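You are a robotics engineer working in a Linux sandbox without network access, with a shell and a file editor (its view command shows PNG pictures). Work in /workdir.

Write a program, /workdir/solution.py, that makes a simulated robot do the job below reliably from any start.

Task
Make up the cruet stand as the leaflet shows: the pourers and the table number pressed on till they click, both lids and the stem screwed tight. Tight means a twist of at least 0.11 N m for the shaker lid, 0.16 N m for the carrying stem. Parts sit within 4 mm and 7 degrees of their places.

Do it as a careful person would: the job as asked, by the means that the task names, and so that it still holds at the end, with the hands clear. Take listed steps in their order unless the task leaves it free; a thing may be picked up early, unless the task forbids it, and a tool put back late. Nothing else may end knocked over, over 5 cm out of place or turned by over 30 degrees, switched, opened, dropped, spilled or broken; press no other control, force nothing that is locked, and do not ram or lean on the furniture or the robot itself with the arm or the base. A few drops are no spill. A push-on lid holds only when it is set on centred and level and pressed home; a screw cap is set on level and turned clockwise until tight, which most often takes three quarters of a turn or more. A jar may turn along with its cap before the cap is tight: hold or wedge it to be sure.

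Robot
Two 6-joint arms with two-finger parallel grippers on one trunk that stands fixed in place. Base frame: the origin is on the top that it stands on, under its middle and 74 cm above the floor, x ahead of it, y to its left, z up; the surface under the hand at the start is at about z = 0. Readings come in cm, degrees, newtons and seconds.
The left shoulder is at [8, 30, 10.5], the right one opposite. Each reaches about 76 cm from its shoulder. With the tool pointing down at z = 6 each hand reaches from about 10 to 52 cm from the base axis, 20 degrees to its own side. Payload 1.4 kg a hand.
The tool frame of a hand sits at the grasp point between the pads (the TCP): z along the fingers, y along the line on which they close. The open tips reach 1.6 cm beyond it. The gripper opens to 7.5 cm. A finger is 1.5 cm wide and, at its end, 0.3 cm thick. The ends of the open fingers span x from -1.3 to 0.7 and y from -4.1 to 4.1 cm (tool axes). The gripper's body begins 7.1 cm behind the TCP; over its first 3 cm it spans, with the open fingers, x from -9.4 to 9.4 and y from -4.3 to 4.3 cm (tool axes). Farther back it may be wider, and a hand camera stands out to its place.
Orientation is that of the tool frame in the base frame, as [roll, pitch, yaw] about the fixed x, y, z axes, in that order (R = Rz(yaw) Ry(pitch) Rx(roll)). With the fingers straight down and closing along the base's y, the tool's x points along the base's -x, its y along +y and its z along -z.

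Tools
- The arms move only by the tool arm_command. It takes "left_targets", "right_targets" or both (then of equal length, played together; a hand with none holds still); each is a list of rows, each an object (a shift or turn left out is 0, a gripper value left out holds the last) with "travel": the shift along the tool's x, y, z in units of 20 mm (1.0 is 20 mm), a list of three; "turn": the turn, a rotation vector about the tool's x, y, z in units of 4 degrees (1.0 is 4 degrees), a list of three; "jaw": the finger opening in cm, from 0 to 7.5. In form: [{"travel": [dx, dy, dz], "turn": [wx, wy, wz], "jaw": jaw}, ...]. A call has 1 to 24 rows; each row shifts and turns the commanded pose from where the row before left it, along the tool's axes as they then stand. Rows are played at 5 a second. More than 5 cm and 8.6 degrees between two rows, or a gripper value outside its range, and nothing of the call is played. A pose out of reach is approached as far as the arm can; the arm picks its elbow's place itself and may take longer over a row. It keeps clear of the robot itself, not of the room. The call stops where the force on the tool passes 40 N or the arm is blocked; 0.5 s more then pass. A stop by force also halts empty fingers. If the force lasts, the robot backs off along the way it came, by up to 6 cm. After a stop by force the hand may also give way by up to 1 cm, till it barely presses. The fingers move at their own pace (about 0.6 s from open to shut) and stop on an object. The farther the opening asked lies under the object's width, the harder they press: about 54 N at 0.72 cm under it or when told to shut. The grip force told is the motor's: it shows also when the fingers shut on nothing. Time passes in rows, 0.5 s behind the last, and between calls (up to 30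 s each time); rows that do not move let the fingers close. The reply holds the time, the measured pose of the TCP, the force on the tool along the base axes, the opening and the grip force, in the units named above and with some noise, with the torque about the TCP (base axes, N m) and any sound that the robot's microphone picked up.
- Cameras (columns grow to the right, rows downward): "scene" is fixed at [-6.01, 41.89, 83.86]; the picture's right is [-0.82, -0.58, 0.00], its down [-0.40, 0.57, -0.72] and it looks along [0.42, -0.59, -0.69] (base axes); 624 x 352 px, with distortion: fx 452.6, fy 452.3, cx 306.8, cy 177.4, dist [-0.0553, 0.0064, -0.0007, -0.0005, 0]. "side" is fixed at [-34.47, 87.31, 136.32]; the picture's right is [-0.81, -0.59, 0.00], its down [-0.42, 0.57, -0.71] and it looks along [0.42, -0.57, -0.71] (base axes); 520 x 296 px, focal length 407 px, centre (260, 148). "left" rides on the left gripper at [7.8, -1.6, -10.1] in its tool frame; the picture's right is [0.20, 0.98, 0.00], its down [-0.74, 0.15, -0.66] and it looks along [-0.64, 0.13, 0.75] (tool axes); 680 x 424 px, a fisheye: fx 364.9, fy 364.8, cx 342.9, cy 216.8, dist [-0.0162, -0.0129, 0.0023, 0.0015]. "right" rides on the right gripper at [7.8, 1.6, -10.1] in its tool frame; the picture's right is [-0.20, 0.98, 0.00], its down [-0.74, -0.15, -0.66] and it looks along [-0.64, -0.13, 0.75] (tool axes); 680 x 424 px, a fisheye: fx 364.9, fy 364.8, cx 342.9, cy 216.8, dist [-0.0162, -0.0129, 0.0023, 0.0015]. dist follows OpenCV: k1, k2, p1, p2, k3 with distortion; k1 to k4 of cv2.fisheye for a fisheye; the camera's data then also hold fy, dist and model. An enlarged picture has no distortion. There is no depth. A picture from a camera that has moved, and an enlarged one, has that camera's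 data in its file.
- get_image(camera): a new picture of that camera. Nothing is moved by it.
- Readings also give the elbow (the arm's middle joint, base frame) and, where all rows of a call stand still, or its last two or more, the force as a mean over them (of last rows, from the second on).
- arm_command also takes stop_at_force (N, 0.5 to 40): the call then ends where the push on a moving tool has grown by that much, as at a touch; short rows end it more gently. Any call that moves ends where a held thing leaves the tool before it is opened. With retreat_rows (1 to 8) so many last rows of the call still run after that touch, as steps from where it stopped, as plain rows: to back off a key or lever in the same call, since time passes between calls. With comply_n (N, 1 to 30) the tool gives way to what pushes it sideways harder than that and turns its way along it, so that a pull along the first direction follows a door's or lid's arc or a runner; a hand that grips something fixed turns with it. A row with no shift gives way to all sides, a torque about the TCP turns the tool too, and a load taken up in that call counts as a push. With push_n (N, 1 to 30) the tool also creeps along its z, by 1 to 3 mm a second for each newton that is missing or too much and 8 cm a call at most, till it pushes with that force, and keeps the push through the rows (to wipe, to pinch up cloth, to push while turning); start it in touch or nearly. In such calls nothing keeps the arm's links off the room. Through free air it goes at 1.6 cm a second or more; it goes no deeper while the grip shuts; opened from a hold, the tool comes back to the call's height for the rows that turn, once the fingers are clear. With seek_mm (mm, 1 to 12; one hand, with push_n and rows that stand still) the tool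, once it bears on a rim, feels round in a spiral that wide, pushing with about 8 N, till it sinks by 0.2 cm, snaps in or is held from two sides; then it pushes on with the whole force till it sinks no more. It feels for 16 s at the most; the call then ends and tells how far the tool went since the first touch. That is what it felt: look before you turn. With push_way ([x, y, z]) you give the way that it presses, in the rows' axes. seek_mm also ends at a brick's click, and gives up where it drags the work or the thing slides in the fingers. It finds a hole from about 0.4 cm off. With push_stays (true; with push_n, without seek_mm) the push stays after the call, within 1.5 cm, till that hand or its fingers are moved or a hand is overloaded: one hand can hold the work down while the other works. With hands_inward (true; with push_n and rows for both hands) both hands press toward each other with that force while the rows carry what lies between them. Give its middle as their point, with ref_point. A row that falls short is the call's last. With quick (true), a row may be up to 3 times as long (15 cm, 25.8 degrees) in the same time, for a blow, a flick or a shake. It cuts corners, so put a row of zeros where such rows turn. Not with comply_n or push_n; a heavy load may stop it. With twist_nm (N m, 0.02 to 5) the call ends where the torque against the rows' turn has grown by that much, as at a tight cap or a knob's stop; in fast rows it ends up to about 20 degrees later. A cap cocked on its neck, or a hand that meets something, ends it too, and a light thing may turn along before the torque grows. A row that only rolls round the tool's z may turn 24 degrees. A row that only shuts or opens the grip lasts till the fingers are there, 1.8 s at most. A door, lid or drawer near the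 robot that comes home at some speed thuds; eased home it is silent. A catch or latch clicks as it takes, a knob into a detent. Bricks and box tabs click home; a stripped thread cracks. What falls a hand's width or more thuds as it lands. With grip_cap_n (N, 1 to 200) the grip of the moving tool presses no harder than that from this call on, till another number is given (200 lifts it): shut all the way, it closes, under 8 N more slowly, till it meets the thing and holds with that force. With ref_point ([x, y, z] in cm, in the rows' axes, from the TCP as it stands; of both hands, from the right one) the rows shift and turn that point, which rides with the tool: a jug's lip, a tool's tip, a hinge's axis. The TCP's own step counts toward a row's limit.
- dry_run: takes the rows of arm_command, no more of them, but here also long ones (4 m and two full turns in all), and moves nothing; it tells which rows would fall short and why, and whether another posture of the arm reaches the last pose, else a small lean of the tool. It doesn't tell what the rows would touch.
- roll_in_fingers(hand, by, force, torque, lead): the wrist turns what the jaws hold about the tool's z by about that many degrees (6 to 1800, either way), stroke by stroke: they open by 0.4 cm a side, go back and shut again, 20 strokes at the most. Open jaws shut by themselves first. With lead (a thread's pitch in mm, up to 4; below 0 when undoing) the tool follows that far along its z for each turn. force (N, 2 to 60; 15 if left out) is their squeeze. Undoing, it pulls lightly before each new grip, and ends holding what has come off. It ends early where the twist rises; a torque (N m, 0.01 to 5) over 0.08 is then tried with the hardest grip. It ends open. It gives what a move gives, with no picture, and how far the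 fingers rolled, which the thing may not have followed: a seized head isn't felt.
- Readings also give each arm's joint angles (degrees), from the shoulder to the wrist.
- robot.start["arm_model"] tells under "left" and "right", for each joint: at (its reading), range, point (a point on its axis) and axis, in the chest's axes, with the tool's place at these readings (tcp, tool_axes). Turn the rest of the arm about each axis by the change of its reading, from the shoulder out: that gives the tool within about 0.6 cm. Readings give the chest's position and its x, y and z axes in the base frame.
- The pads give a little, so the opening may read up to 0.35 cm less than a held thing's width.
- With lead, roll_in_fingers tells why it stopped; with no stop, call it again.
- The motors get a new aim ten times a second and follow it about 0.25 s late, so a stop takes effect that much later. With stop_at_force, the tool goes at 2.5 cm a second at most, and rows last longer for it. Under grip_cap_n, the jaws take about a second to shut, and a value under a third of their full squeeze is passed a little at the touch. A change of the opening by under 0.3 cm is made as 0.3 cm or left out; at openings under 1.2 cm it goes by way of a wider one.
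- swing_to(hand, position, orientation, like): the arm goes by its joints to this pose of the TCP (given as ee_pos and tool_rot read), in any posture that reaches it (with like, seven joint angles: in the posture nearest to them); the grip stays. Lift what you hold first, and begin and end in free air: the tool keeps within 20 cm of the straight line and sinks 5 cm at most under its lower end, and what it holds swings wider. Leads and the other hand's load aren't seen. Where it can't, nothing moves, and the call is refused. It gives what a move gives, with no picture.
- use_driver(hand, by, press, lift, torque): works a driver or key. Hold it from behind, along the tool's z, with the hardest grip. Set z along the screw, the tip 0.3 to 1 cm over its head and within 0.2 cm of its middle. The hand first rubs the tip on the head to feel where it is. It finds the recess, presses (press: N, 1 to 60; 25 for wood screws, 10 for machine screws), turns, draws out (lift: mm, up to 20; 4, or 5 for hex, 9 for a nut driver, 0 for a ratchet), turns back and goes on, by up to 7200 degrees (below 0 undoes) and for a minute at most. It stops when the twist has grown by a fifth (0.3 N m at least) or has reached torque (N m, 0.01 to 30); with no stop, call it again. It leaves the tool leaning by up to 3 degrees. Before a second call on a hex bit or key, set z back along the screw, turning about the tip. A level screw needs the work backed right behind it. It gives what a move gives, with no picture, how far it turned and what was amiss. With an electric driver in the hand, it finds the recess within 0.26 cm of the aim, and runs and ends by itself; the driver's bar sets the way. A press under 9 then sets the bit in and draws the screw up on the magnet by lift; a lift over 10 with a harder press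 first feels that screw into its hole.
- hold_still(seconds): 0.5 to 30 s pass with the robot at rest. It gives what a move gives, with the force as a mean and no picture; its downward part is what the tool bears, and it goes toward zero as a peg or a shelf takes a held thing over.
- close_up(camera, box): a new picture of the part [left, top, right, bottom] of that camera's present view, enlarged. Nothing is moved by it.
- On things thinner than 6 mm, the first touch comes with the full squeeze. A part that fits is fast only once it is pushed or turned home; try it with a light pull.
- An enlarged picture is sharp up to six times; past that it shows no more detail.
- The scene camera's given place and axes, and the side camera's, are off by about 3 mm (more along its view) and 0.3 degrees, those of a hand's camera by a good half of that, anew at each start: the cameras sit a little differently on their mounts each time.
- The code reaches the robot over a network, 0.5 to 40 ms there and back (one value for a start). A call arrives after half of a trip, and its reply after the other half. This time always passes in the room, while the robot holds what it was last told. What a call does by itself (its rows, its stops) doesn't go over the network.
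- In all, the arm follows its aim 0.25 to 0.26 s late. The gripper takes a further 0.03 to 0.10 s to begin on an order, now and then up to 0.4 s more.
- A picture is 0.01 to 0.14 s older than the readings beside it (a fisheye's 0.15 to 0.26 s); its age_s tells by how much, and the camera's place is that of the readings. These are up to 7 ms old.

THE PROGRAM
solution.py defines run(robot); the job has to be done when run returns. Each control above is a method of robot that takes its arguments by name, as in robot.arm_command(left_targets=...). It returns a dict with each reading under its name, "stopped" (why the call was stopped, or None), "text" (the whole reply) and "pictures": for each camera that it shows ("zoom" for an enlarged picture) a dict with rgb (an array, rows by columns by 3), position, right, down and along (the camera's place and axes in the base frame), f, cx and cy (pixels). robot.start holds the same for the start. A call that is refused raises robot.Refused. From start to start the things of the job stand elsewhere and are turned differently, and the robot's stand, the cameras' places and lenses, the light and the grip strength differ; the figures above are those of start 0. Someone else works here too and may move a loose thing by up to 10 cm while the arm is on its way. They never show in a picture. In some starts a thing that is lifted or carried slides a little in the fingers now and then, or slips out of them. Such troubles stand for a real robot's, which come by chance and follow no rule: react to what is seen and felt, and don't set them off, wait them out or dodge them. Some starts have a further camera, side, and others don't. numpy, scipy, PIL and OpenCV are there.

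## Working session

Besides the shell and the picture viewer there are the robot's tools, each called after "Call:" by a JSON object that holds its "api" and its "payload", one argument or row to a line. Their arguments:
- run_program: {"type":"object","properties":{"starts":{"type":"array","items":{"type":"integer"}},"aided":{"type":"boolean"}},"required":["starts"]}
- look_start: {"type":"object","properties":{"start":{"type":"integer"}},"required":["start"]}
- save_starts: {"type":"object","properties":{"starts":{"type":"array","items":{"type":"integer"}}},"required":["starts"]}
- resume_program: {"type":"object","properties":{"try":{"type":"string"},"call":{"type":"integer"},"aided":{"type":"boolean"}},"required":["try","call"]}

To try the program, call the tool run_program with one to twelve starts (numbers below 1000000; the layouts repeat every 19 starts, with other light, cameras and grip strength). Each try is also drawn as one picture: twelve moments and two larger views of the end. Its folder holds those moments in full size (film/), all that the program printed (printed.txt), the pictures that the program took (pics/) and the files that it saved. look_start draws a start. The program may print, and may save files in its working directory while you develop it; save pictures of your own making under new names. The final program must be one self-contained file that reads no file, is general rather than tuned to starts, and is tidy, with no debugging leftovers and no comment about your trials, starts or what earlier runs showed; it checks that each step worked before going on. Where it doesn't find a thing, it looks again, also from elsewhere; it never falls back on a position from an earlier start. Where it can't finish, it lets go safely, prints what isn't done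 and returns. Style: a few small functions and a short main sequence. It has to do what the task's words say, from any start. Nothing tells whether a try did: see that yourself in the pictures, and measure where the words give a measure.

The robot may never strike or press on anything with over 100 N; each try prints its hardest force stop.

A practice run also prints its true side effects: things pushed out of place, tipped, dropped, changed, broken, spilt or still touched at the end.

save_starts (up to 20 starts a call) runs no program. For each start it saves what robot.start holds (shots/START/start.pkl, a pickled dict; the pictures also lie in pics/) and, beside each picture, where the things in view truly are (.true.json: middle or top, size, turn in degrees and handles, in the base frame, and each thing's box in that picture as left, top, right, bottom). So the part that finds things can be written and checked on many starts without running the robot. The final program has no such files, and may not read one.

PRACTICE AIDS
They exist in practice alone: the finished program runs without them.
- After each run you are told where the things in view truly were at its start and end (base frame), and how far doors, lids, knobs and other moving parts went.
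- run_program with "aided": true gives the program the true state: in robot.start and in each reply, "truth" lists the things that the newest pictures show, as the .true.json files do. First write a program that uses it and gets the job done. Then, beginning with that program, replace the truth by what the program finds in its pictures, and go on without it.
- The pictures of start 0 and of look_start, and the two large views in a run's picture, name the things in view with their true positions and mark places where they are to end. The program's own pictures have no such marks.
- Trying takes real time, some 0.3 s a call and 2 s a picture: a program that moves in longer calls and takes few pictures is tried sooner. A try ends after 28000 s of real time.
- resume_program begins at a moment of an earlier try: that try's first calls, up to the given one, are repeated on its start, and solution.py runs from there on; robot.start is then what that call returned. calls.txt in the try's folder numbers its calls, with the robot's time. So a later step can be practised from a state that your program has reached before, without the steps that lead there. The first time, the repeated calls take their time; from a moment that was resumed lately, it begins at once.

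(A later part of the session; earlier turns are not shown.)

```bash
cd /workdir; cat src/m4_world.py
```

```text
# ---------------------------------------------------------------- what is known of the room

class Belief:
    """A Kalman filter over the errors of all bodies."""

    def __init__(self):
        self.cov, self.bodies = np.zeros((0, 0)), []

    def add(self, body, spread):
        slot = slice(len(self.cov), len(self.cov) + len(spread))
        self.cov = np.pad(self.cov, (0, len(spread)))
        self.cov[slot, slot] = np.diag(np.square(spread))
        self.bodies.append(body)
        return slot

    def whiten(self, rows, noise):
        """The root of a measurement's covariance, and the gain from the whitened measurement to the errors."""
        root = np.linalg.cholesky(rows @ self.cov @ rows.T + np.diag(np.square(noise)))
        return root, np.linalg.solve(root, rows @ self.cov).T

    def update(self, gain, u, share):
        self.cov -= gain @ share @ gain.T
        step = gain @ u
        for body in self.bodies:
            body.correct(step[body.slot])

    def state(self):
        return self.cov.copy(), [dict(vars(body)) for body in self.bodies]

    def restore(self, state):
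        self.cov = state[0].copy()
        for body, values in zip(self.bodies, state[1]):
            vars(body).update(values)

    def transform(self, slot, rows):
        self.cov[slot] = rows @ self.cov
        self.cov[:, slot] = self.cov @ rows.T


def spread(turn, at):
    return np.r_[np.ones(3) * turn, np.ones(3) * at]


class Body:
    """Something rigid whose pose on its parent is estimated."""

    def __init__(self, parent, local, doubt, shape=None, name=''):
        self.parent, self.local, self.shape, self.name, self.misses = parent, local, shape, name, 0
        self.belief = parent.belief if parent else Belief()
        self.slot = self.belief.add(self, doubt)

    @property
    def T(self):
        return self.parent.T @ self.local if self.parent else self.local

    def chain(self):
        """This body and all that carry it."""
        return [self] + (self.parent.chain() if self.parent else [])

    def correct(self, step):
        self.local = nudge(self.local, step)

    def motion(self):
        """How the errors turn and shift this body in the room."""
        rows = self.parent.motion() if self.parent else np.zeros((6, len(self.belief.cov)))
        rows[:, self.slot] += adjoint(self.T)
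        return rows

    def error(self, other):
        """How the errors turn and shift this body, in its own axes, against another."""
        return adjoint(inv(self.T)) @ (self.motion() - other.motion())

    def doubt(self, other):
        rows = self.error(other)
        return rows @ self.belief.cov @ rows.T

    def loosen(self, turn, at, about=None):
        """Allow for an unknown turn and shift of that size, in the room's axes or about some pose."""
        axes = adjoint(inv(self.T) @ (shift(*self.T[:3, 3]) if about is None else about))
        self.belief.cov[self.slot, self.slot] += axes * spread(turn, at) ** 2 @ axes.T

    def attach(self, parent):
        self.belief.transform(self.slot, self.error(parent))
        self.parent, self.local = parent, inv(parent.T) @ self.T

    def put(self, parent, local, turn, at):
        """Forget what was known of this body and start again from a pose."""
        self.belief.transform(self.slot, np.zeros((6, len(self.belief.cov))))
        self.parent, self.local, self.misses = parent, local, 0
        self.loosen(turn, at)

    def constrain(self, other, misfit, noise):
        """Take in that misfit(pose on the other body) is about zero."""
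        T = inv(other.T) @ self.T
        slope = np.array([misfit(nudge(T, step)) - misfit(T) for step in np.eye(6) / 1e3]).T * 1e3
        root, gain = self.belief.whiten(slope @ self.error(other), noise)
        self.belief.update(gain, np.linalg.solve(root, -misfit(T)), np.eye(len(root)))

    def distance(self, points):
        """From points to this body's solids; under zero within them."""
        P, nearest = apply(inv(self.T), points), np.full(len(points), 99.0)
        corners = self.shape.mesh.quads[::7, 0]
        near = ((P > corners.min(0) - 9) & (P < corners.max(0) + 9)).all(1)
        P = P[near]
        for s in self.shape.solids:
            x, y = np.abs(P[:, 0] - s.x) - s.half_x, np.abs(P[:, 1] - s.y) - s.half_y
            flat = outside(x, y) - s.radius
            flat = np.abs(flat) - s.wall if s.wall else flat
            nearest[near] = np.minimum(nearest[near], outside(flat, np.maximum(s.low - P[:, 2], P[:, 2] - s.high)))
        return nearest


def outside(a, b):
    return np.hypot(np.maximum(a, 0), np.maximum(b, 0)) + np.minimum(np.maximum(a, b), 0)


def read_pose(reply, hand):
    return frame(Rotation.from_euler('xyz', reply[hand + '_tool_rot'], degrees=True).as_matrix(), reply[hand + '_ee_pos'])


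class Arm(Body):
    """An arm whose joints differ from their readings by an offset, a slope, their play and a slow drift."""
    PLAY = np.array([.22, .22, .22, .22, .22, .42])
    STIFFNESS = np.radians([80, 80, 80, 10, 10, 10])
    DRIFT = .4

    def __init__(self, robot, table, name):
        super().__init__(table, None, np.repeat([2, .6, .08, self.DRIFT], 6), name=name)
        self.robot, self.errors = robot, np.r_[np.zeros(12), self.PLAY, np.zeros(6)]
        self.base = np.r_[robot.start['arm_model'][name]['point'][0][:2], robot.start['chest position'][2]]
        self.fingers = {side: Body(self, np.eye(4), spread(.1, .02), shape) for side, shape in FINGERS.items()}
        self.read, self.lag = inverse(self.base, read_pose(robot.start, name)), np.zeros(6)
        self.held, self.shut, self.heard, self.side = None, False, '', np.sign(self.base[1])
        self.shy, self.mishaps = 0, []
        self.sense(robot.start)
        self.aim = self.given
        self.mount = inv(self.given) @ Picture(robot.start['pictures'][name]).given
        self.camera = Body(self, self.mount, spread(.17, (.13, .13, .22)), name=name)

    def lookout(self, towards):
        """A high pose from which the hand's camera sees the table in that direction."""
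        return forward(self.base, self.errors[:6] + [np.clip(towards, -70, 70), -10, 3, 83, 0, 0])[-1]

    @property
    def home(self):
        return self.lookout(25 * self.side)

    def spare(self, q):
        """How far joint angles are from the nearest end of a range."""
        return np.minimum(q - self.errors[:6] - LOW, HIGH - q + self.errors[:6]).min(-1)

    def terms(self, read, lag):
        return np.hstack([np.eye(6), np.diag((read - [0, 30, -10, 55, 0, 0]) / 40), np.diag(lag), np.eye(6)])

    @property
    def q(self):
        return self.read + self.terms(self.read, self.lag) @ self.errors

    @property
    def T(self):
        return forward(self.base, self.q)[-1]

    def correct(self, step):
        self.errors = self.errors + step

    def motion(self):
        joints = np.array([adjoint(T)[:, :3] @ axis for T, axis in zip(forward(self.base, self.q), AXES)]).T
        rows = np.zeros((6, len(self.belief.cov)))
        rows[:, self.slot] = joints @ self.terms(self.read, self.lag)
        return rows

    def drift(self, travel, more=0):
        """Allow for the errors having changed over so many degrees of travel, and by some more in each joint."""
        keep, slot = np.exp(-travel / 50), slice(self.slot.stop - 6, self.slot.stop)
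        self.errors = np.r_[self.errors[:-6], keep * self.errors[-6:]]
        self.belief.transform(slot, np.eye(len(self.belief.cov))[slot] * keep)
        self.belief.cov[slot, slot] += np.eye(6) * (self.DRIFT ** 2 * (1 - keep ** 2) + more ** 2)

    def sense(self, reply, corners=()):
        """Take in the readings after a move that went by these joint readings."""
        self.reply, self.given, self.jaw = reply, read_pose(reply, self.name), reply[self.name + '_grip_width']
        travel, before = 0, self.read
        for read in [*corners, inverse(self.base, self.given)]:
            self.lag = np.clip(self.lag - (read - self.read) / self.PLAY, -1, 1)
            travel, self.read = travel + length(read - self.read), read
        self.drift(travel, ((self.read - before) / 100) ** 2)
        for side, finger in self.fingers.items():
            finger.local = shift(y=side * self.jaw / 2)

    def reading_for(self, q, lag):
        return np.clip(q - self.terms(q - self.errors[:6], lag) @ self.errors, LOW + 1.5, HIGH - 1.5)

    def play(self, poses, corners=(), touching=False, **options):
        """Command poses, given as they would be read, and tell why the move ended early, if it did.
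        In free air the aim is then taken to be where the tool is. An arm that has met the other grows shy of it."""
        poses = spaced(np.concatenate([[self.aim], poses]))
        steps = change(np.concatenate([[self.aim], poses[:-1]]), poses)
        rows = [dict(travel=list(step[3:] / 2), turn=list(step[:3] / 4)) for step in steps]
        for first in range(0, len(rows), 24):
            reply = self.robot.arm_command(**{self.name + '_targets': rows[first:first + 24]}, **options)
            self.heard += reply.get('heard') or ''
            self.shy = min(self.shy + 1.5 * ('meet the other arm' in reply['text']), 6)
            short = re.search(r'out of reach.*?(\d+)', reply['text'])
            if stopped := reply['stopped'] or short and 'out of reach':
                poses, corners = poses[:first + int(short[1])] if short else poses, ()
                break
        self.sense(reply, corners)
        self.aim = poses[-1] if touching and not reply['stopped'] else self.given
        if self.held and self.jaw < self.held.shape.grip.width - 1:
            part, self.held, self.shut = self.held, None, False
            part.put(self.parent, shift(*part.T[:2, 3]), 0, 0)
            raise Missing(part)
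        return stopped

    def follow(self, corners, pace=2.5):
        """Move by the joints through true joint angles."""
        ways = np.diff([self.q, *corners], axis=0)
        reads = [self.reading_for(q, -np.clip(way / self.PLAY, -1, 1)) for q, way in zip(corners, ways)]
        poses = []
        for a, b in zip([self.read] + reads, reads):
            fine = forward(self.base, np.linspace(a, b, 9))[-1]
            steps = change(fine[:-1], fine[1:])
            count = int(12 * max(length(steps[:, 3:]).max() / pace, length(steps[:, :3]).max() / 7.5)) + 2
            eased = (1 - np.cos(np.linspace(0, np.pi, count + 1)[1:, None])) / 2
            poses += list(forward(self.base, a + eased * (b - a))[-1])
        stopped = self.play(np.array(poses + poses[-1:]), reads[:-1])
        if stopped and (stopped != 'out of reach' or length(self.q - corners[-1]) > 5):
            raise Trouble(f'the {self.name} arm was stopped: {stopped}')

    def pressing(self, q, at, way=-Z):
        """How far the joints' aims must be set off, per newton, for the tool to bear on a point."""
        levers = [np.cross(T[..., :3, :3] @ axis, at - T[..., :3, 3]) @ way for T, axis in zip(forward(self.base, q), AXES)]
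        return np.stack(levers, -1) / 100 / self.STIFFNESS

    def line(self, goal, pace=.6, turn=5, pivot=None, press=None, way=-Z, **options):
        """Move the tool, or a pivot that rides with it, straight to a true pose. With press, it is in touch with
        something and comes to bear straight down with that many newtons."""
        offset = inv(self.T) @ (self.T if pivot is None else pivot)
        step = change(self.T @ offset, goal @ offset)
        count = int(max(length(step[3:]) / pace, length(step[:3]) / turn, 0 if press is None else 3)) + 1
        shares = np.r_[np.arange(1, count + 1) / count, 1][:, None]
        q = inverse(self.base, nudge(self.T @ offset, shares * step) @ inv(offset))
        reads = np.array([self.reading_for(a, np.clip(self.lag - (a - self.q) / self.PLAY, -1, 1)) for a in q])
        if press is not None:
            ramp, at = np.minimum(shares * count / 4, 1), (forward(self.base, q)[-1] @ offset)[:, :3, 3]
            reads += (1 - ramp) * (inverse(self.base, self.aim) - self.read) + ramp * press * self.pressing(q, at, way)
        return self.play(forward(self.base, reads)[-1], touching=press is not None, **options)

    def settle(self, goal, way):
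        """Come to a pose with every joint turning as it will when the tool goes on in that way, so that no play is left."""
        q = inverse(self.base, goal)
        back = inverse(self.base, shift(*-way) @ goal) - q
        self.follow([q + np.where(back < -.15, np.minimum(back, -.9), np.maximum(back, .9)), q], pace=.8)

    def grip(self, jaw):
        self.shut = jaw == 0
        self.sense(self.robot.arm_command(**{self.name + '_targets': [dict(jaw=float(min(jaw, 7.5))), {}, {}]}))

    def bulk(self):
        return self.balls(self.q, self.jaw)

    def balls(self, q, jaw, fingers=True):
        """Balls (x, y, z, radius) that fill the hand, what it holds, and the links, at these joint angles."""
        hand = [(FINGER_BALLS + [0, jaw / 2, 0, 0]) * [1, side, 1, 1] for side in (-1, 1) if fingers]
        hand += [[[*self.mount[:3, 3] - 1.3 * self.mount[:3, 2], 2]], HAND_BALLS]
        if self.held and fingers:
            skin = self.held.shape.mesh.quads[:, 0]
            hand.append(np.pad(apply(self.held.local, skin[::len(skin) // 90 | 1]), ((0, 0), (0, 1))))
        frames = forward(self.base, q)
        groups = [(frames[-1], np.concatenate(hand))] + [(frames[i], balls) for i, balls in LINK_BALLS.items()]
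        centres = np.concatenate([apply(T, balls[:, :3]) for T, balls in groups], -2)
        radii = np.concatenate([balls[:, 3:] for _, balls in groups])
        return np.concatenate([centres, np.broadcast_to(radii, centres.shape[:-1] + (1,))], -1)


class Room:
    """The robot, its cameras and the things on the table."""

    def __init__(self, robot):
        self.robot, self.things = robot, []
        self.table = Body(None, np.eye(4), np.zeros(6))
        self.belief = self.table.belief
        self.arms = [Arm(robot, self.table, name) for name in ('left', 'right')]
        self.lenses = {name: Picture(data) for name, data in robot.start['pictures'].items()}
        self.scene = Body(self.table, self.lenses['scene'].given, spread(.3, (.3, .3, .5)), name='scene')
        self.cameras = [arm.camera for arm in self.arms] + [self.scene]

    def other(self, arm):
        return self.arms[arm is self.arms[0]]

    def view(self, camera, picture):
        """The estimated pose from which a picture was taken."""
        if camera is self.scene:
            return camera.T @ inv(self.lenses[camera.name].given) @ picture.given
        return camera.T @ inv(camera.parent.given @ camera.parent.mount) @ picture.given

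    def snap(self, camera, at=None, half=8):
        """A new picture; enlarged, if a point is given, to about half cm round it. None if that is not in view."""
        lens = self.lenses[camera.name]
        if at is None:
            return Picture(self.robot.get_image(camera=camera.name)['pictures'][camera.name], lens)
        Q = apply(inv(camera.T), at)
        uv, reach = lens.project(Q), max(half * lens.focal[0] / length(Q), 24)
        if Q[2] < 0 or not lens.inside(uv, 10):
            return None
        box = np.clip([uv - reach, uv + reach], 0, lens.size).astype(int).ravel().tolist()
        return Picture(self.robot.close_up(camera=camera.name, box=box)['pictures']['zoom'], lens)

    def stage(self, camera, picture):
        """The bodies in a picture with their meshes and poses, and what else hides them, in the camera's frame."""
        back, bodies = inv(self.view(camera, picture)), []
        for body in self.things + [finger for arm in self.arms for finger in arm.fingers.values()]:
            Q = apply(back @ body.T, body.shape.mesh.quads[::11, 0])
            if np.any((Q[:, 2] > 1) & picture.inside(picture.project(Q), -20)):
                bodies.append(body)
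        balls = np.concatenate([arm.balls(arm.q, 0, False) for arm in self.arms if arm is not camera.parent])
        return (bodies, [(body.shape.mesh, back @ body.T) for body in bodies],
                [(PALM, back @ arm.T) for arm in self.arms], np.c_[apply(back, balls[:, :3]), balls[:, 3]])

    def look(self, camera, at=None, half=8, picture=None):
        """Correct the belief by a picture. Gives, for each body that should be well in view, how much of it was found."""
        picture = picture or self.snap(camera, at, half)
        bodies, placed, others, balls = self.stage(camera, picture) if picture else [[]] * 4
        if not bodies:
            return {}
        rows = np.concatenate([np.pad(body.error(camera), ((0, 1), (0, 0))) for body in bodies])
        noise = np.concatenate([np.r_[spread(.15, .02 + .0004 * length(T[:3, 3])),
                                      .4 + .015 * picture.focal[0] / length(T[:3, 3])] for _, T in placed])
        root, gain = self.belief.whiten(rows, noise)
        u, told, found, seen = fit(picture, placed, others, balls, root)
        self.belief.update(gain, u, np.eye(len(u)) - inv(np.eye(len(u)) + told))
        DBG.looked(self, camera, picture, bodies, found, seen, u)  # dbg
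        for body, share, amount in zip(bodies, found, seen):
            if amount > 20 or share > .4:
                body.misses = (body.misses + 1) * (share < .15)
        return {body: share for body, share, amount in zip(bodies, found, seen) if amount > 10}
```

```bash
cd /workdir; cat src/m5_plan.py src/m6_find.py
```

```text
# ---------------------------------------------------------------- planning

def gaps(arm, q, jaw, things, theirs=None, graded=False):
    """The room left, at each row of joint angles, to the table, the arm's foot, each thing, another arm's balls and
    the arm's links. Graded, it is counted in units of the error to be expected, which grows away from the fingertips."""
    balls = arm.balls(q, jaw)
    points, radii = balls[..., :3].reshape(-1, 3), balls[..., 3].ravel()
    tip = forward(arm.base, q[0])[-1] @ shift(z=1.6)
    scale = np.minimum(.2 + .06 * length(balls[0, :, :3] - tip[:3, 3]), 1.4) if graded else 1
    x, y, z = np.abs(points - arm.base * [1, 1, 0]).T
    foot = np.minimum(outside(outside(x - 3.5, y - 10) - 2, z - 8.5), outside(np.hypot(x, y) - 8, z - 18))
    found = [np.where(radii < 4.4, points[:, 2], 99), np.where(radii < 3.4, foot, 99)]
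    found += [thing.distance(points) for thing in things if thing is not arm.held]
    if theirs is not None:
        theirs, apart = np.r_[theirs[::2], theirs[theirs[:, 3] > 1.9]], np.full(len(points), 99.0)
        near = cdist(points, theirs[::5, :3]).min(1) < 20
        apart[near] = (cdist(points[near], theirs[:, :3]) - theirs[:, 3]).min(1)
        found.append(.7 * (apart - arm.shy) + .3 * radii)
    found = (np.array(found) - radii).reshape(len(found), len(q), -1)
    found = np.where(found > 0, found / scale, found).min(2).T
    lens, links = balls[:, 2 * len(FINGER_BALLS), None], balls[:, -sum(map(len, LINK_BALLS.values())):-len(LINK_BALLS[3])]
    return np.c_[found, (length(links[..., :3] - lens[..., :3]) - links[..., 3] - lens[..., 3]).min(1)]


def effort(arm, poses, jaw, things, theirs=None):
    """The cost of each run of tool poses (the last axis of runs but two): high if it grazes something or begins
    where a step has gone wrong, infinite if it collides or is out of reach."""
    q = inverse(arm.base, poses)
    spare = arm.spare(q).min(-1)
    cost, able = np.full(spare.shape, np.inf), (spare > 4) & (np.abs(np.diff(q, axis=-2)).max((-1, -2), initial=0) < 60)
    if able.any():
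        free = gaps(arm, q[able].reshape(-1, 6), jaw, things, theirs, True).reshape(able.sum(), q.shape[-2], -1).min(1)
        tight = 3 * np.exp(-free.clip(0)) + 25 * (.4 - free).clip(0) + 130 * (-free).clip(0)
        cost[able] = np.where(free.min(1) > -.5, tight.sum(1) + 2 * np.exp(-spare[able] / 8), np.inf)
    for T in arm.mishaps:
        cost += 4 * np.exp(-np.sum(((poses[..., 0, :, :] - T) / [.5, .5, .5, 7]) ** 2, (-1, -2)))
    return cost


def detours(arm, ends, scatter):
    """Joint angles that a path may lead through: straight over its ends, or scattered about the way between them."""
    if not scatter:
        tools = forward(arm.base, ends)[-1]
        ways = Z - np.multiply.outer([0, .6], unit((tools[:, :3, 3] - arm.base) * [1, 1, 0]))
        return inverse(arm.base, frame(np.eye(3), np.multiply.outer([4, 9, 14, 19], ways)) @ tools).reshape(-1, 6)
    blend = ends[0] + np.clip(RANDOM.uniform(-.5, 1.5, (150, 1)), 0, 1) * (ends[1] - ends[0])
    T = forward(arm.base, blend)[-1]
    T[:, :3, :3] = spin(Z, RANDOM.normal(0, 15 * scatter, 150))[:, :3, :3] @ T[:, :3, :3]
    T[:, :3, 3] += scatter * RANDOM.normal([-2, 0, 8], [4, 4, 4], (150, 3))
    return RANDOM.permutation(np.r_[inverse(arm.base, T), blend + scatter * RANDOM.normal([0, -8, 0, -5, 0, 0], 10, (150, 6))])


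def route(room, arm, goal):
    """Corners of a free joint path to a pose, found in a road map. What is held upright stays so."""
    ends = np.array([arm.q, inverse(arm.base, goal)])
    clearance = partial(gaps, arm, jaw=arm.jaw, things=room.things, theirs=room.other(arm).bulk())
    at_ends, tools = clearance(ends), forward(arm.base, ends)[-1]
    upright = arm.held and (tilt(tools @ arm.held.local) < 15).all()

    def allowed(q):
        T = forward(arm.base, q)[-1]
        gone = cdist(T[:, :3, 3], tools[:, :3, 3]) + cdist(q, ends) / 8
        need = np.minimum(at_ends - .25 + .12 * gone[..., None], margin).min(1)
        fine = (clearance(q) > need).all(1) & (arm.spare(q) > min(3, arm.spare(ends).min() - .1))
        return fine & (tilt(T @ arm.held.local) < slant) if upright else fine

    if at_ends[1, -2] < 2:
        return None
    overhead = detours(arm, ends, 0)
    for scatter, margin, slant in (0, 2.5, 16), (.6, 2.5, 16), (1.2, 2.5, 16), (0, 1.4, 28), (1, 1.4, 28), (2, 1.4, 28):
        fresh = np.r_[overhead, detours(arm, ends, scatter)] if scatter else overhead
        nodes = np.r_[ends, fresh[allowed(fresh)][:80]]
        if path := shortest(nodes, lambda a, b: allowed(np.linspace(a, b, int(length(b - a) / 2.5) + 3)).all()):
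            return nodes[path]


def shortest(nodes, passable):
    """The way from the first node to the second. Its legs are tested only as they come into question."""
    weighed = nodes * [1, 1, 1, .7, .5, .4]
    cost, tested = cdist(weighed, weighed) + 6, set()
    for _ in range(2 * len(nodes) + 150):
        before, path = dijkstra(cost, indices=1, return_predecessors=True)[1], [0]
        if before[0] < 0:
            return None
        while path[-1] != 1:
            path.append(before[path[-1]])
        for a, b in sorted(set(zip(path, path[1:])) - tested, key=min):
            if not passable(nodes[a], nodes[b]):
                cost[a, b] = cost[b, a] = np.inf
                break
            tested.add((a, b))
        else:
            return path[1:]


def travel(room, arm, goal, short=0, may_ask=True):
    """Go to a pose, or stop so many cm short of it. The other arm is drawn back if it is in the way."""
    if length(change(arm.T, goal)) < .3:
        return
    corners = route(room, arm, goal)
    if corners is None and may_ask and not room.other(arm).shut:
        travel(room, room.other(arm), room.other(arm).home, may_ask=False)
        corners = route(room, arm, goal)
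    if corners is None:
        raise Trouble(f'no free way for the {arm.name} arm')
    if short:
        legs = np.linspace([arm.q, *corners[:-1]], corners, 30, axis=1)
        far = np.argwhere(length(forward(arm.base, legs)[-1][..., :3, 3] - goal[:3, 3]) > short)
        corners = [*corners[:far[-1, 0]], legs[tuple(far[-1])]] if len(far) else []
    if len(corners):
        arm.follow(corners, pace=2 if arm.held else 3.5)


def grasps(part, leans, T=np.eye(4)):
    """Tool poses in a part's frame, by lean and yaw. If it lies at pose T, one yaw closes the fingers level."""
    height, depth, _, yaws = part.shape.grip
    yaws = yaws + heading(T[2]) * (len(yaws) > 2)
    return shift(z=height) @ leaning(yaws, np.reshape(leans, (-1, 1))) @ shift(-.15, 0, -depth)


def opening(part):
    return part.shape.grip.width + 1.7


def way_in(tool):
    """The direction in which a hand comes to a grasp."""
    return unit(tool[..., :3, 2] - .5 * Z)


def coming(tool, steps=(0, 1.5, 3, 5)):
    """The tool's poses on its way to a grasp."""
    return frame(np.eye(3), -way_in(tool)[..., None, :] * np.reshape(steps, (-1, 1))) @ tool[..., None, :, :]


def rising(tool, steps=(0, 2, 4.5)):
    return shift(z=np.array(steps)) @ tool[..., None, :, :]


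def viewpoint(room, arm, target, busy):
    """A pose from which an arm's camera sees a point well, across the other arm's line of sight and out of the way
    of the poses at which that arm is busy."""
    yaw, lean, far = np.array(list(itertools.product(range(-150, 151, 15), (5, 20, 35), (26, 34, 42)))).T
    tools = leaning(yaw, lean)
    eyes = tools @ arm.mount
    tools[:, :3, 3] = target - far[:, None] * (eyes[:, :3, :3] @ unit(np.array([0, -.22, 1]))) - eyes[:, :3, 3]
    tools = np.r_[[arm.T], tools]
    cost = effort(arm, tools[:, None], 7.5, room.things, room.other(arm).bulk())
    tools, cost = tools[cost < np.inf], cost[cost < np.inf]
    if not len(tools):
        return arm.T
    q, eyes, other = inverse(arm.base, tools), tools @ arm.mount, room.other(arm)
    sight = unit(target - eyes[:, :3, 3])
    lines = (target - sight[:, None] * np.linspace(3.5, 22, 14)[:, None]).reshape(-1, 3)
    clear = np.min([thing.distance(lines) for thing in room.things], 0).reshape(len(q), -1).min(1)
    aside = length(np.einsum('ijk,ij->ik', eyes[:, :3, :3], sight) - unit(np.array([0, -.22, 1])))
    cost += length(target - eyes[:, :3, 3]) / 25 + 60 * aside ** 4 + 3 * np.exp(-clear) + .6 * (length(q - arm.q) > 1)
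    cost += 4 * np.exp(-gaps(arm, q, 7.5, room.things).min(1) / 2.5)
    mine, theirs = arm.balls(q, 7.5)[:, ::3], other.balls(inverse(other.base, np.array([*busy, other.T])), other.jaw)
    some, hand = theirs[:, ::3].reshape(-1, 4), theirs[0]
    apart = (cdist(mine[..., :3].reshape(-1, 3), some[:, :3]) - some[:, 3]).min(1).reshape(len(q), -1)
    clear = (cdist(lines, hand[:, :3]) - hand[:, 3]).min(1).reshape(len(q), -1).min(1)
    along = sight @ unit(target - (busy[0] @ other.mount)[:3, 3])
    cost += 20 * np.exp((other.shy - (apart - mine[..., 3]).min(1)) / 3) + 2 * np.exp(-clear.clip(0)) + 3 * along ** 2
    return tools[cost.argmin()]


Seat = namedtuple('Seat', 'on local depth press twist thread', defaults=(0, 0, 0, 0))
Holds = namedtuple('Holds', 'cost tools q sweeps')
Plan = namedtuple('Plan', 'cost arm lean pick place sweep seat')
LEANS = np.arange(-150, 151, 5)


def seat_pose(seat, height=0.0):
    return shift(z=height) @ seat.on.T @ seat.local


def score(candidate):
    return candidate[0]


def working(arm, tools, seat, jaw, things, theirs):
    """For tool poses by lean and yaw, the cost of pressing or screwing from each, and the stroke to screw with."""
    cost = effort(arm, tools[..., None, :, :], jaw, things, theirs)
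    q = inverse(arm.base, tools[cost < np.inf])
    if len(q):
        offset = seat.press * arm.pressing(q, seat_pose(seat)[:3, 3])
        able = (arm.spare(q + offset) > 2) & (gaps(arm, q + offset, jaw, [])[:, -1] > 1.5)
        cost[cost < np.inf] += np.where(able, (length(offset) / 14) ** 2, np.inf)
    counts = np.arange(11 if seat.twist else 1)[:, None, None]
    runs = np.cumsum([np.roll(cost, n, 1) for n in counts.flat], 0) / (counts + 1) + bool(seat.twist) * 20 / (counts + .01)
    return runs.min(0), 15 * runs.argmin(0)


def holds(room, things, part, seat, wanted=True):
    """By arm, lean and yaw, the ways of taking or leaving a part at a seat among these things, the other arm drawn back."""
    T, ghost, jaw, found = seat_pose(seat), copy(part), opening(part), []
    ghost.parent, ghost.local = None, T
    tools, others = T @ grasps(part, LEANS, T), [thing for thing in things if thing.name != part.name]
    for arm, leans in zip(room.arms, np.broadcast_to(wanted, (2, len(LEANS)))):
        other = room.other(arm)
        theirs = other.balls(inverse(other.base, other.home), 7.5)
        fair = leans[:, None] & (np.abs(tools[..., 2, 1]) < .55) & (tools[..., 2, 2] < .4)
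        cost, (work, sweeps) = np.full(fair.shape, np.inf), (0, 0 * fair)
        cost[fair] = effort(arm, coming(tools[fair]), jaw, others + [ghost], theirs) + effort(arm, rising(tools[fair]), jaw, others)
        if seat.press:
            work, sweeps = working(arm, tools, seat, jaw, others, theirs)
        found.append([cost + work, tools, inverse(arm.base, tools), sweeps])
    return Holds(*map(np.array, zip(*found)))


def carry(room, first, second, seat):
    """The best plan that joins the holds at two seats."""
    a, k, i, j = np.nonzero((first.cost[..., None] + second.cost[..., None, :]) < np.inf)
    swing = (first.q[a, k, i] - second.q[a, k, j]) / [150, 150, 150, 150, 90, 110]
    cost = first.cost[a, k, i] + second.cost[a, k, j] + np.sum(swing ** 2 + swing ** 4, 1) + np.abs(np.abs(LEANS[k]) - 20) / 60
    if not len(cost):
        return Plan(np.inf, *[None] * 6)
    a, k, i, j = [index[cost.argmin()] for index in (a, k, i, j)]
    return Plan(cost.min(), room.arms[a], LEANS[k], first.tools[a, k, i], second.tools[a, k, j], second.sweeps[a, k, j], seat)


def rests(room, part):
    """Seats on the bare table between the arms. What comes in a socket is too slim to stand there."""
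    places = np.array(list(itertools.product(range(20, 45, 4), range(-30, 31, 4), [.2])))
    places = places[np.min([thing.distance(places) for thing in room.things if thing is not part], 0) > 3.9]
    for place, lean in itertools.product(places[::len(places) // 14 + 1], list(part.shape.tilts)[bool(part.shape.socket):]):
        for yaw in range(0, 360 if lean % 180 else 180 if part.shape.turns else 1, 30):
            yield Seat(room.table, shift(*place[:2]) @ spin(Z, yaw) @ resting(part.shape, lean)[0])


def plan_move(room, part, seat, later=()):
    """How to take a part to its seat, or first to a rest where it can be gripped anew.
    If the part's turn has not come yet, later are the things as they will stand by then."""
    here = Seat(room.table, part.T)
    now, then, end = [holds(room, things or room.things, part, place) for things, place in (((), here), (later, here), (later, seat))]
    best = carry(room, then, end, seat)
    if best.cost > (12 if tilt(part.T) > 45 else 45):
        choices = [(seat._replace(press=0, twist=0), then, later or room.things)]
        for rest, start, things in choices + [(rest, now, [*room.things, *later]) for rest in rests(room, part)]:
            there = holds(room, things, part, rest, np.minimum(start.cost, end.cost).min(2) < np.inf)
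            plan = carry(room, start, there, rest)
            best = min(best, plan._replace(cost=plan.cost + carry(room, there, end, seat).cost), key=score)
    if best.cost == np.inf:
        raise Trouble(f'no way to take the {part.name}')
    return best


# ---------------------------------------------------------------- finding things

AREA = np.array([[12, -68], [70, 48]])
View = namedtuple('View', 'picture back hands balls')


def keep(room, camera, picture):
    """A picture with where it was taken from and where the robot was in it."""
    room.look(camera, picture=picture)
    bodies, placed, others, balls = room.stage(camera, picture)
    fingers = [pair for body, pair in zip(bodies, placed) if body not in room.things]
    return View(picture, inv(room.view(camera, picture)), fingers + others, balls)


def overview(room, centre, asides=(0, -28, 28)):
    """Enlarged views from the fixed camera, along the table."""
    pictures = [room.snap(room.scene, centre + aside * Y, 24) for aside in asides]
    return [keep(room, room.scene, picture) for picture in pictures if picture]


def tour(room, centre, asides):
    """Views from both hands, turned outwards from a point by these angles. A hand that holds something stays put."""
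    views = []
    for arm in room.arms:
        for aside in asides[:1] if arm.held else asides:
            if not arm.held:
                with suppress(Trouble):
                    travel(room, arm, arm.lookout(heading(centre - arm.base) + aside * arm.side))
            views.append(keep(room, arm.camera, room.snap(arm.camera)))
    return views


def resting(shape, lean):
    """A thing at rest with that tilt, on the floor and centred over the origin, and its radius there."""
    corners = apply(spin(Y, lean), shape.mesh.quads[:, 0])
    size = np.ptp(corners, axis=0) * [.5, .5, 0]
    return shift(*-corners.min(0) - size) @ spin(Y, lean), length(size)


def floor(room, places):
    """The places, raised on to whatever level floor is there."""
    places = np.c_[places[:, :2], np.zeros(len(places))]
    for height in .4, .9:
        for thing in room.things:
            if not thing.shape.grip:
                places[thing.distance(places * [1, 1, 0] + (height - .1) * Z) < 0, 2] = height
    return places


def match(scenes, mesh, poses, gap, exact):
    """By view, how well a mesh shows at each of some poses that are much alike, and how much that counts.
    What is hidden or runs along a backdrop's edge does not count; what other things explain counts against it."""
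    found, count = np.zeros((2, len(scenes), len(poses))), 70 if exact else 24
    for k, ((picture, back, *_), (depth, colour)) in enumerate(scenes):
        placed = back @ poses
        T = placed[len(poses) // 2]
        if not np.any((placed[:, 2, 3] > 5) & picture.inside(picture.project(placed[:, :3, 3]), -40)):
            continue
        points, _, normals, colours, weights = picture.outline(mesh, T, exact and picture.render([(mesh, T)]))
        if weights.sum() < 4:
            continue
        some = evenly(weights, count)
        Q = apply(placed, points[some])
        uv, normals, colours = picture.project(Q), normals[some], colours[some]
        pixels = max(gap * picture.focal[0] / length(T[:3, 3]), 1.5)
        inner, outer = picture.pixel(uv - pixels * normals), picture.pixel(uv + pixels * normals)
        shown = picture.inside(uv, 3) & (np.minimum(depth[inner], depth[outer]) > length(Q) - 1.5)
        shown &= (colour[inner] == colour[outer]) | ~(BACKDROPS[colour[inner]] & BACKDROPS[colour[outer]])
        fresh = (colour[inner] != colours) & (colour[inner] == colour[outer])
        votes = picture.contrast(uv, normals, colours, pixels)
        votes -= .5 * np.abs(picture.contrast(uv, normals[:, ::-1] * [1, -1], colours, pixels))
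        painted, novel = picture.painted(mesh, placed, (depth, colour), count // 2)
        found[0, k] = painted * (np.sum(shown * fresh * votes, 1) / np.maximum(shown.sum(1), count / 2) + .3 * novel)
        found[1, k] = min(weights.sum() / 40, 2) ** .5 * shown.mean(1)
    return found


def scan(room, scenes, shape, lean, centre, half, step, turn, exact):
    """By yaw, the best score and pose on a square grid of a thing that rests with that tilt.
    An exact scan lets the views disagree a little on the place."""
    rest, radius = resting(shape, lean)
    side, turns = np.arange(-half, half + step / 2, step), 360 if 45 < lean < 135 else shape.turns
    places = floor(room, centre + np.array(list(itertools.product(side, side)))) * [1, 1, bool(shape.grip)]
    free = cdist(places, [arm.base for arm in room.arms]).min(1) < 62 + radius / 2
    for thing, height in itertools.product(room.things, {.6 + rest[2, 3], middle(shape, rest)[2] + .6}):
        free &= thing.name == 'socket' or thing.distance(places + height * Z) > .3
    mesh, likely, found = shape.mesh, shape.tilts[lean] * np.where(places[:, 2] == .9, .7, 1), [(-1, shift(*centre))]
    if shape.socket and not lean:
        mesh, likely = merge(mesh, shape.socket.mesh), np.where(places[:, 2] == .4, 1, .7)
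    for yaw in np.arange(0, turns or 1, max(np.degrees(1.5 * step / radius), turn)) - turns / 2 if free.any() else ():
        poses, maps = frame(np.eye(3), places) @ spin(Z, yaw) @ rest, np.zeros((2, len(scenes), len(places)))
        maps[..., free] = match(scenes, mesh, poses[free], .75 * step, exact)
        maps[0] *= maps[1]
        if exact:
            maps = .1 * maps + .9 * maximum_filter(maps.reshape(-1, len(side), len(side)), (1, 5, 5)).reshape(maps.shape)
        scores = np.where(free, likely * maps[0].sum(0) / (maps[1].sum(0) + .5), -1)
        found.append((scores.max(), poses[scores.argmax()]))
    return max(found, key=score)


def middle(shape, T):
    corners = shape.mesh.quads[:, 0]
    return apply(T, (corners.min(0) + corners.max(0)) / 2)


def spot(room, views, shape, area):
    """How well, and at which pose, a thing shows best in the views."""
    scenes = [(view, view.picture.render([(thing.shape.mesh, view.back @ thing.T) for thing in room.things] + view.hands,
                                         view.balls)) for view in views]
    (half, turn), guesses = (5, 60) if shape.grip else (3 if shape is LEAFLET else 8, 0), []
    tiles = list(itertools.product(*map(np.arange, area[0] + half, area[1] + half / 2, [2 * half] * 2)))
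    for lean in shape.tilts:
        step, search = min(.45 + resting(shape, lean)[1] / 20, half / 4), partial(scan, room, scenes, shape, lean)
        rough = sorted([search(centre, half, step, turn, False) for centre in tiles], key=score)
        finer = sorted([search(middle(shape, T)[:2], 1.5, step, 0, False) for _, T in rough[-6:]], key=score)
        guesses += [search(middle(shape, T)[:2], 1.75, .4 * step, turn / 4, True) for quality, T in finer[-3:]
                    if quality > .6 * finer[-1][0]]
    DBG.best = sorted(guesses, key=score)[::-1]  # dbg
    return max(guesses, key=score, default=rough[0])


def locate(room, thing, views, area, enough):
    """Put a thing where it shows best, if it shows well enough anywhere."""
    DBG.save(room, thing, views, area)  # dbg
    quality, T = spot(room, views, thing.shape, area)
    DBG.located(thing, quality, T)  # dbg
    if quality > enough:
        thing.put(room.table, T, *((7, .5) if lying(T) else ((.7, .7, 2 * bool(thing.shape.turns)), (.5, .5, .1))))
        room.things.append(thing)
        if thing.shape.socket and not lying(T):
            room.things.append(Body(thing, np.eye(4), np.zeros(6), thing.shape.socket, 'socket'))
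    return quality > enough


def around(centre, reach):
    return np.clip(centre[:2] + [[-reach], [reach]], *AREA)


def work_area(room):
    """The part of the table round both trays, or all of it while these are not known."""
    corners = [apply(thing.T, thing.shape.mesh.quads[:, 0])[:, :2] for thing in room.things if thing.shape is TRAY]
    return np.clip([np.min(corners, (0, 1)) - 10, np.max(corners, (0, 1)) + 10], *AREA) if len(corners) == 2 else AREA


def survey(room):
    """Look for all things, and take the clearest finds first. Gives them by name.
    One that does not show is looked for again when it is needed."""
    centre = np.r_[AREA.mean(0), 0]
    things = {name: Body(room.table, shift(*centre), np.zeros(6), shape, name) for name, shape in KINDS.items()}
    stand, views = things['stand'], overview(room, centre)
    for arm in room.arms:
        travel(room, arm, arm.lookout(arm.q[0]))
    for asides in (90,), (10,), (50,):
        if locate(room, stand, views, AREA, .28):
            break
        tour(room, centre, asides)
        views = overview(room, centre)
    else:
        raise Trouble('the stand was not found')
    views, centre = [], stand.T[:3, 3]
    for asides, enough in ((0, 42), .5), ((-8, 22, 60), .42), ((), .22):
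        if asides:
            views += tour(room, centre, asides) + overview(room, centre)
        for thing in things.values():
            if thing not in room.things:
                area = around(centre + 25 * X, 12) if thing.shape is LEAFLET else work_area(room)
                locate(room, thing, views, area, enough if thing.shape.grip else .26)
        if all(thing in room.things for thing in things.values() if thing.shape.grip):
            break
    return things


def find_again(room, thing):
    """Look for a thing anew: from where the hands are, then from elsewhere and farther afield.
    If what it stood on is gone as well, that is looked for."""
    last, before = middle(thing.shape, thing.T), list(room.things)
    if thing.parent in room.things:
        tour(room, last, [10])
        looks, thing.misses = [room.look(camera, last) for camera in room.cameras], 0
        lost = [body for body in thing.chain()[:-1] if max(look.get(body, 0) for look in looks) < .3]
        if thing not in lost:
            return
        thing = lost[-1]
    riders = [other for other in before if thing in other.chain()]
    room.things = [other for other in before if other not in riders]
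    try:
        views = [keep(room, arm.camera, room.snap(arm.camera)) for arm in room.arms]
        for asides, reach, enough in ((), 12, .45), ((0, 25), 16, .34), ((-15, 45), None, .22):
            views += tour(room, last, asides) + overview(room, last, [0] if reach else [-28, 28])
            if locate(room, thing, views, around(last, reach) if reach else work_area(room), enough):
                before = room.things + [other for other in riders if other is not thing and other.name != 'socket']
                break
    finally:
        room.things = before
        for other in riders:
            other.misses = 0
```

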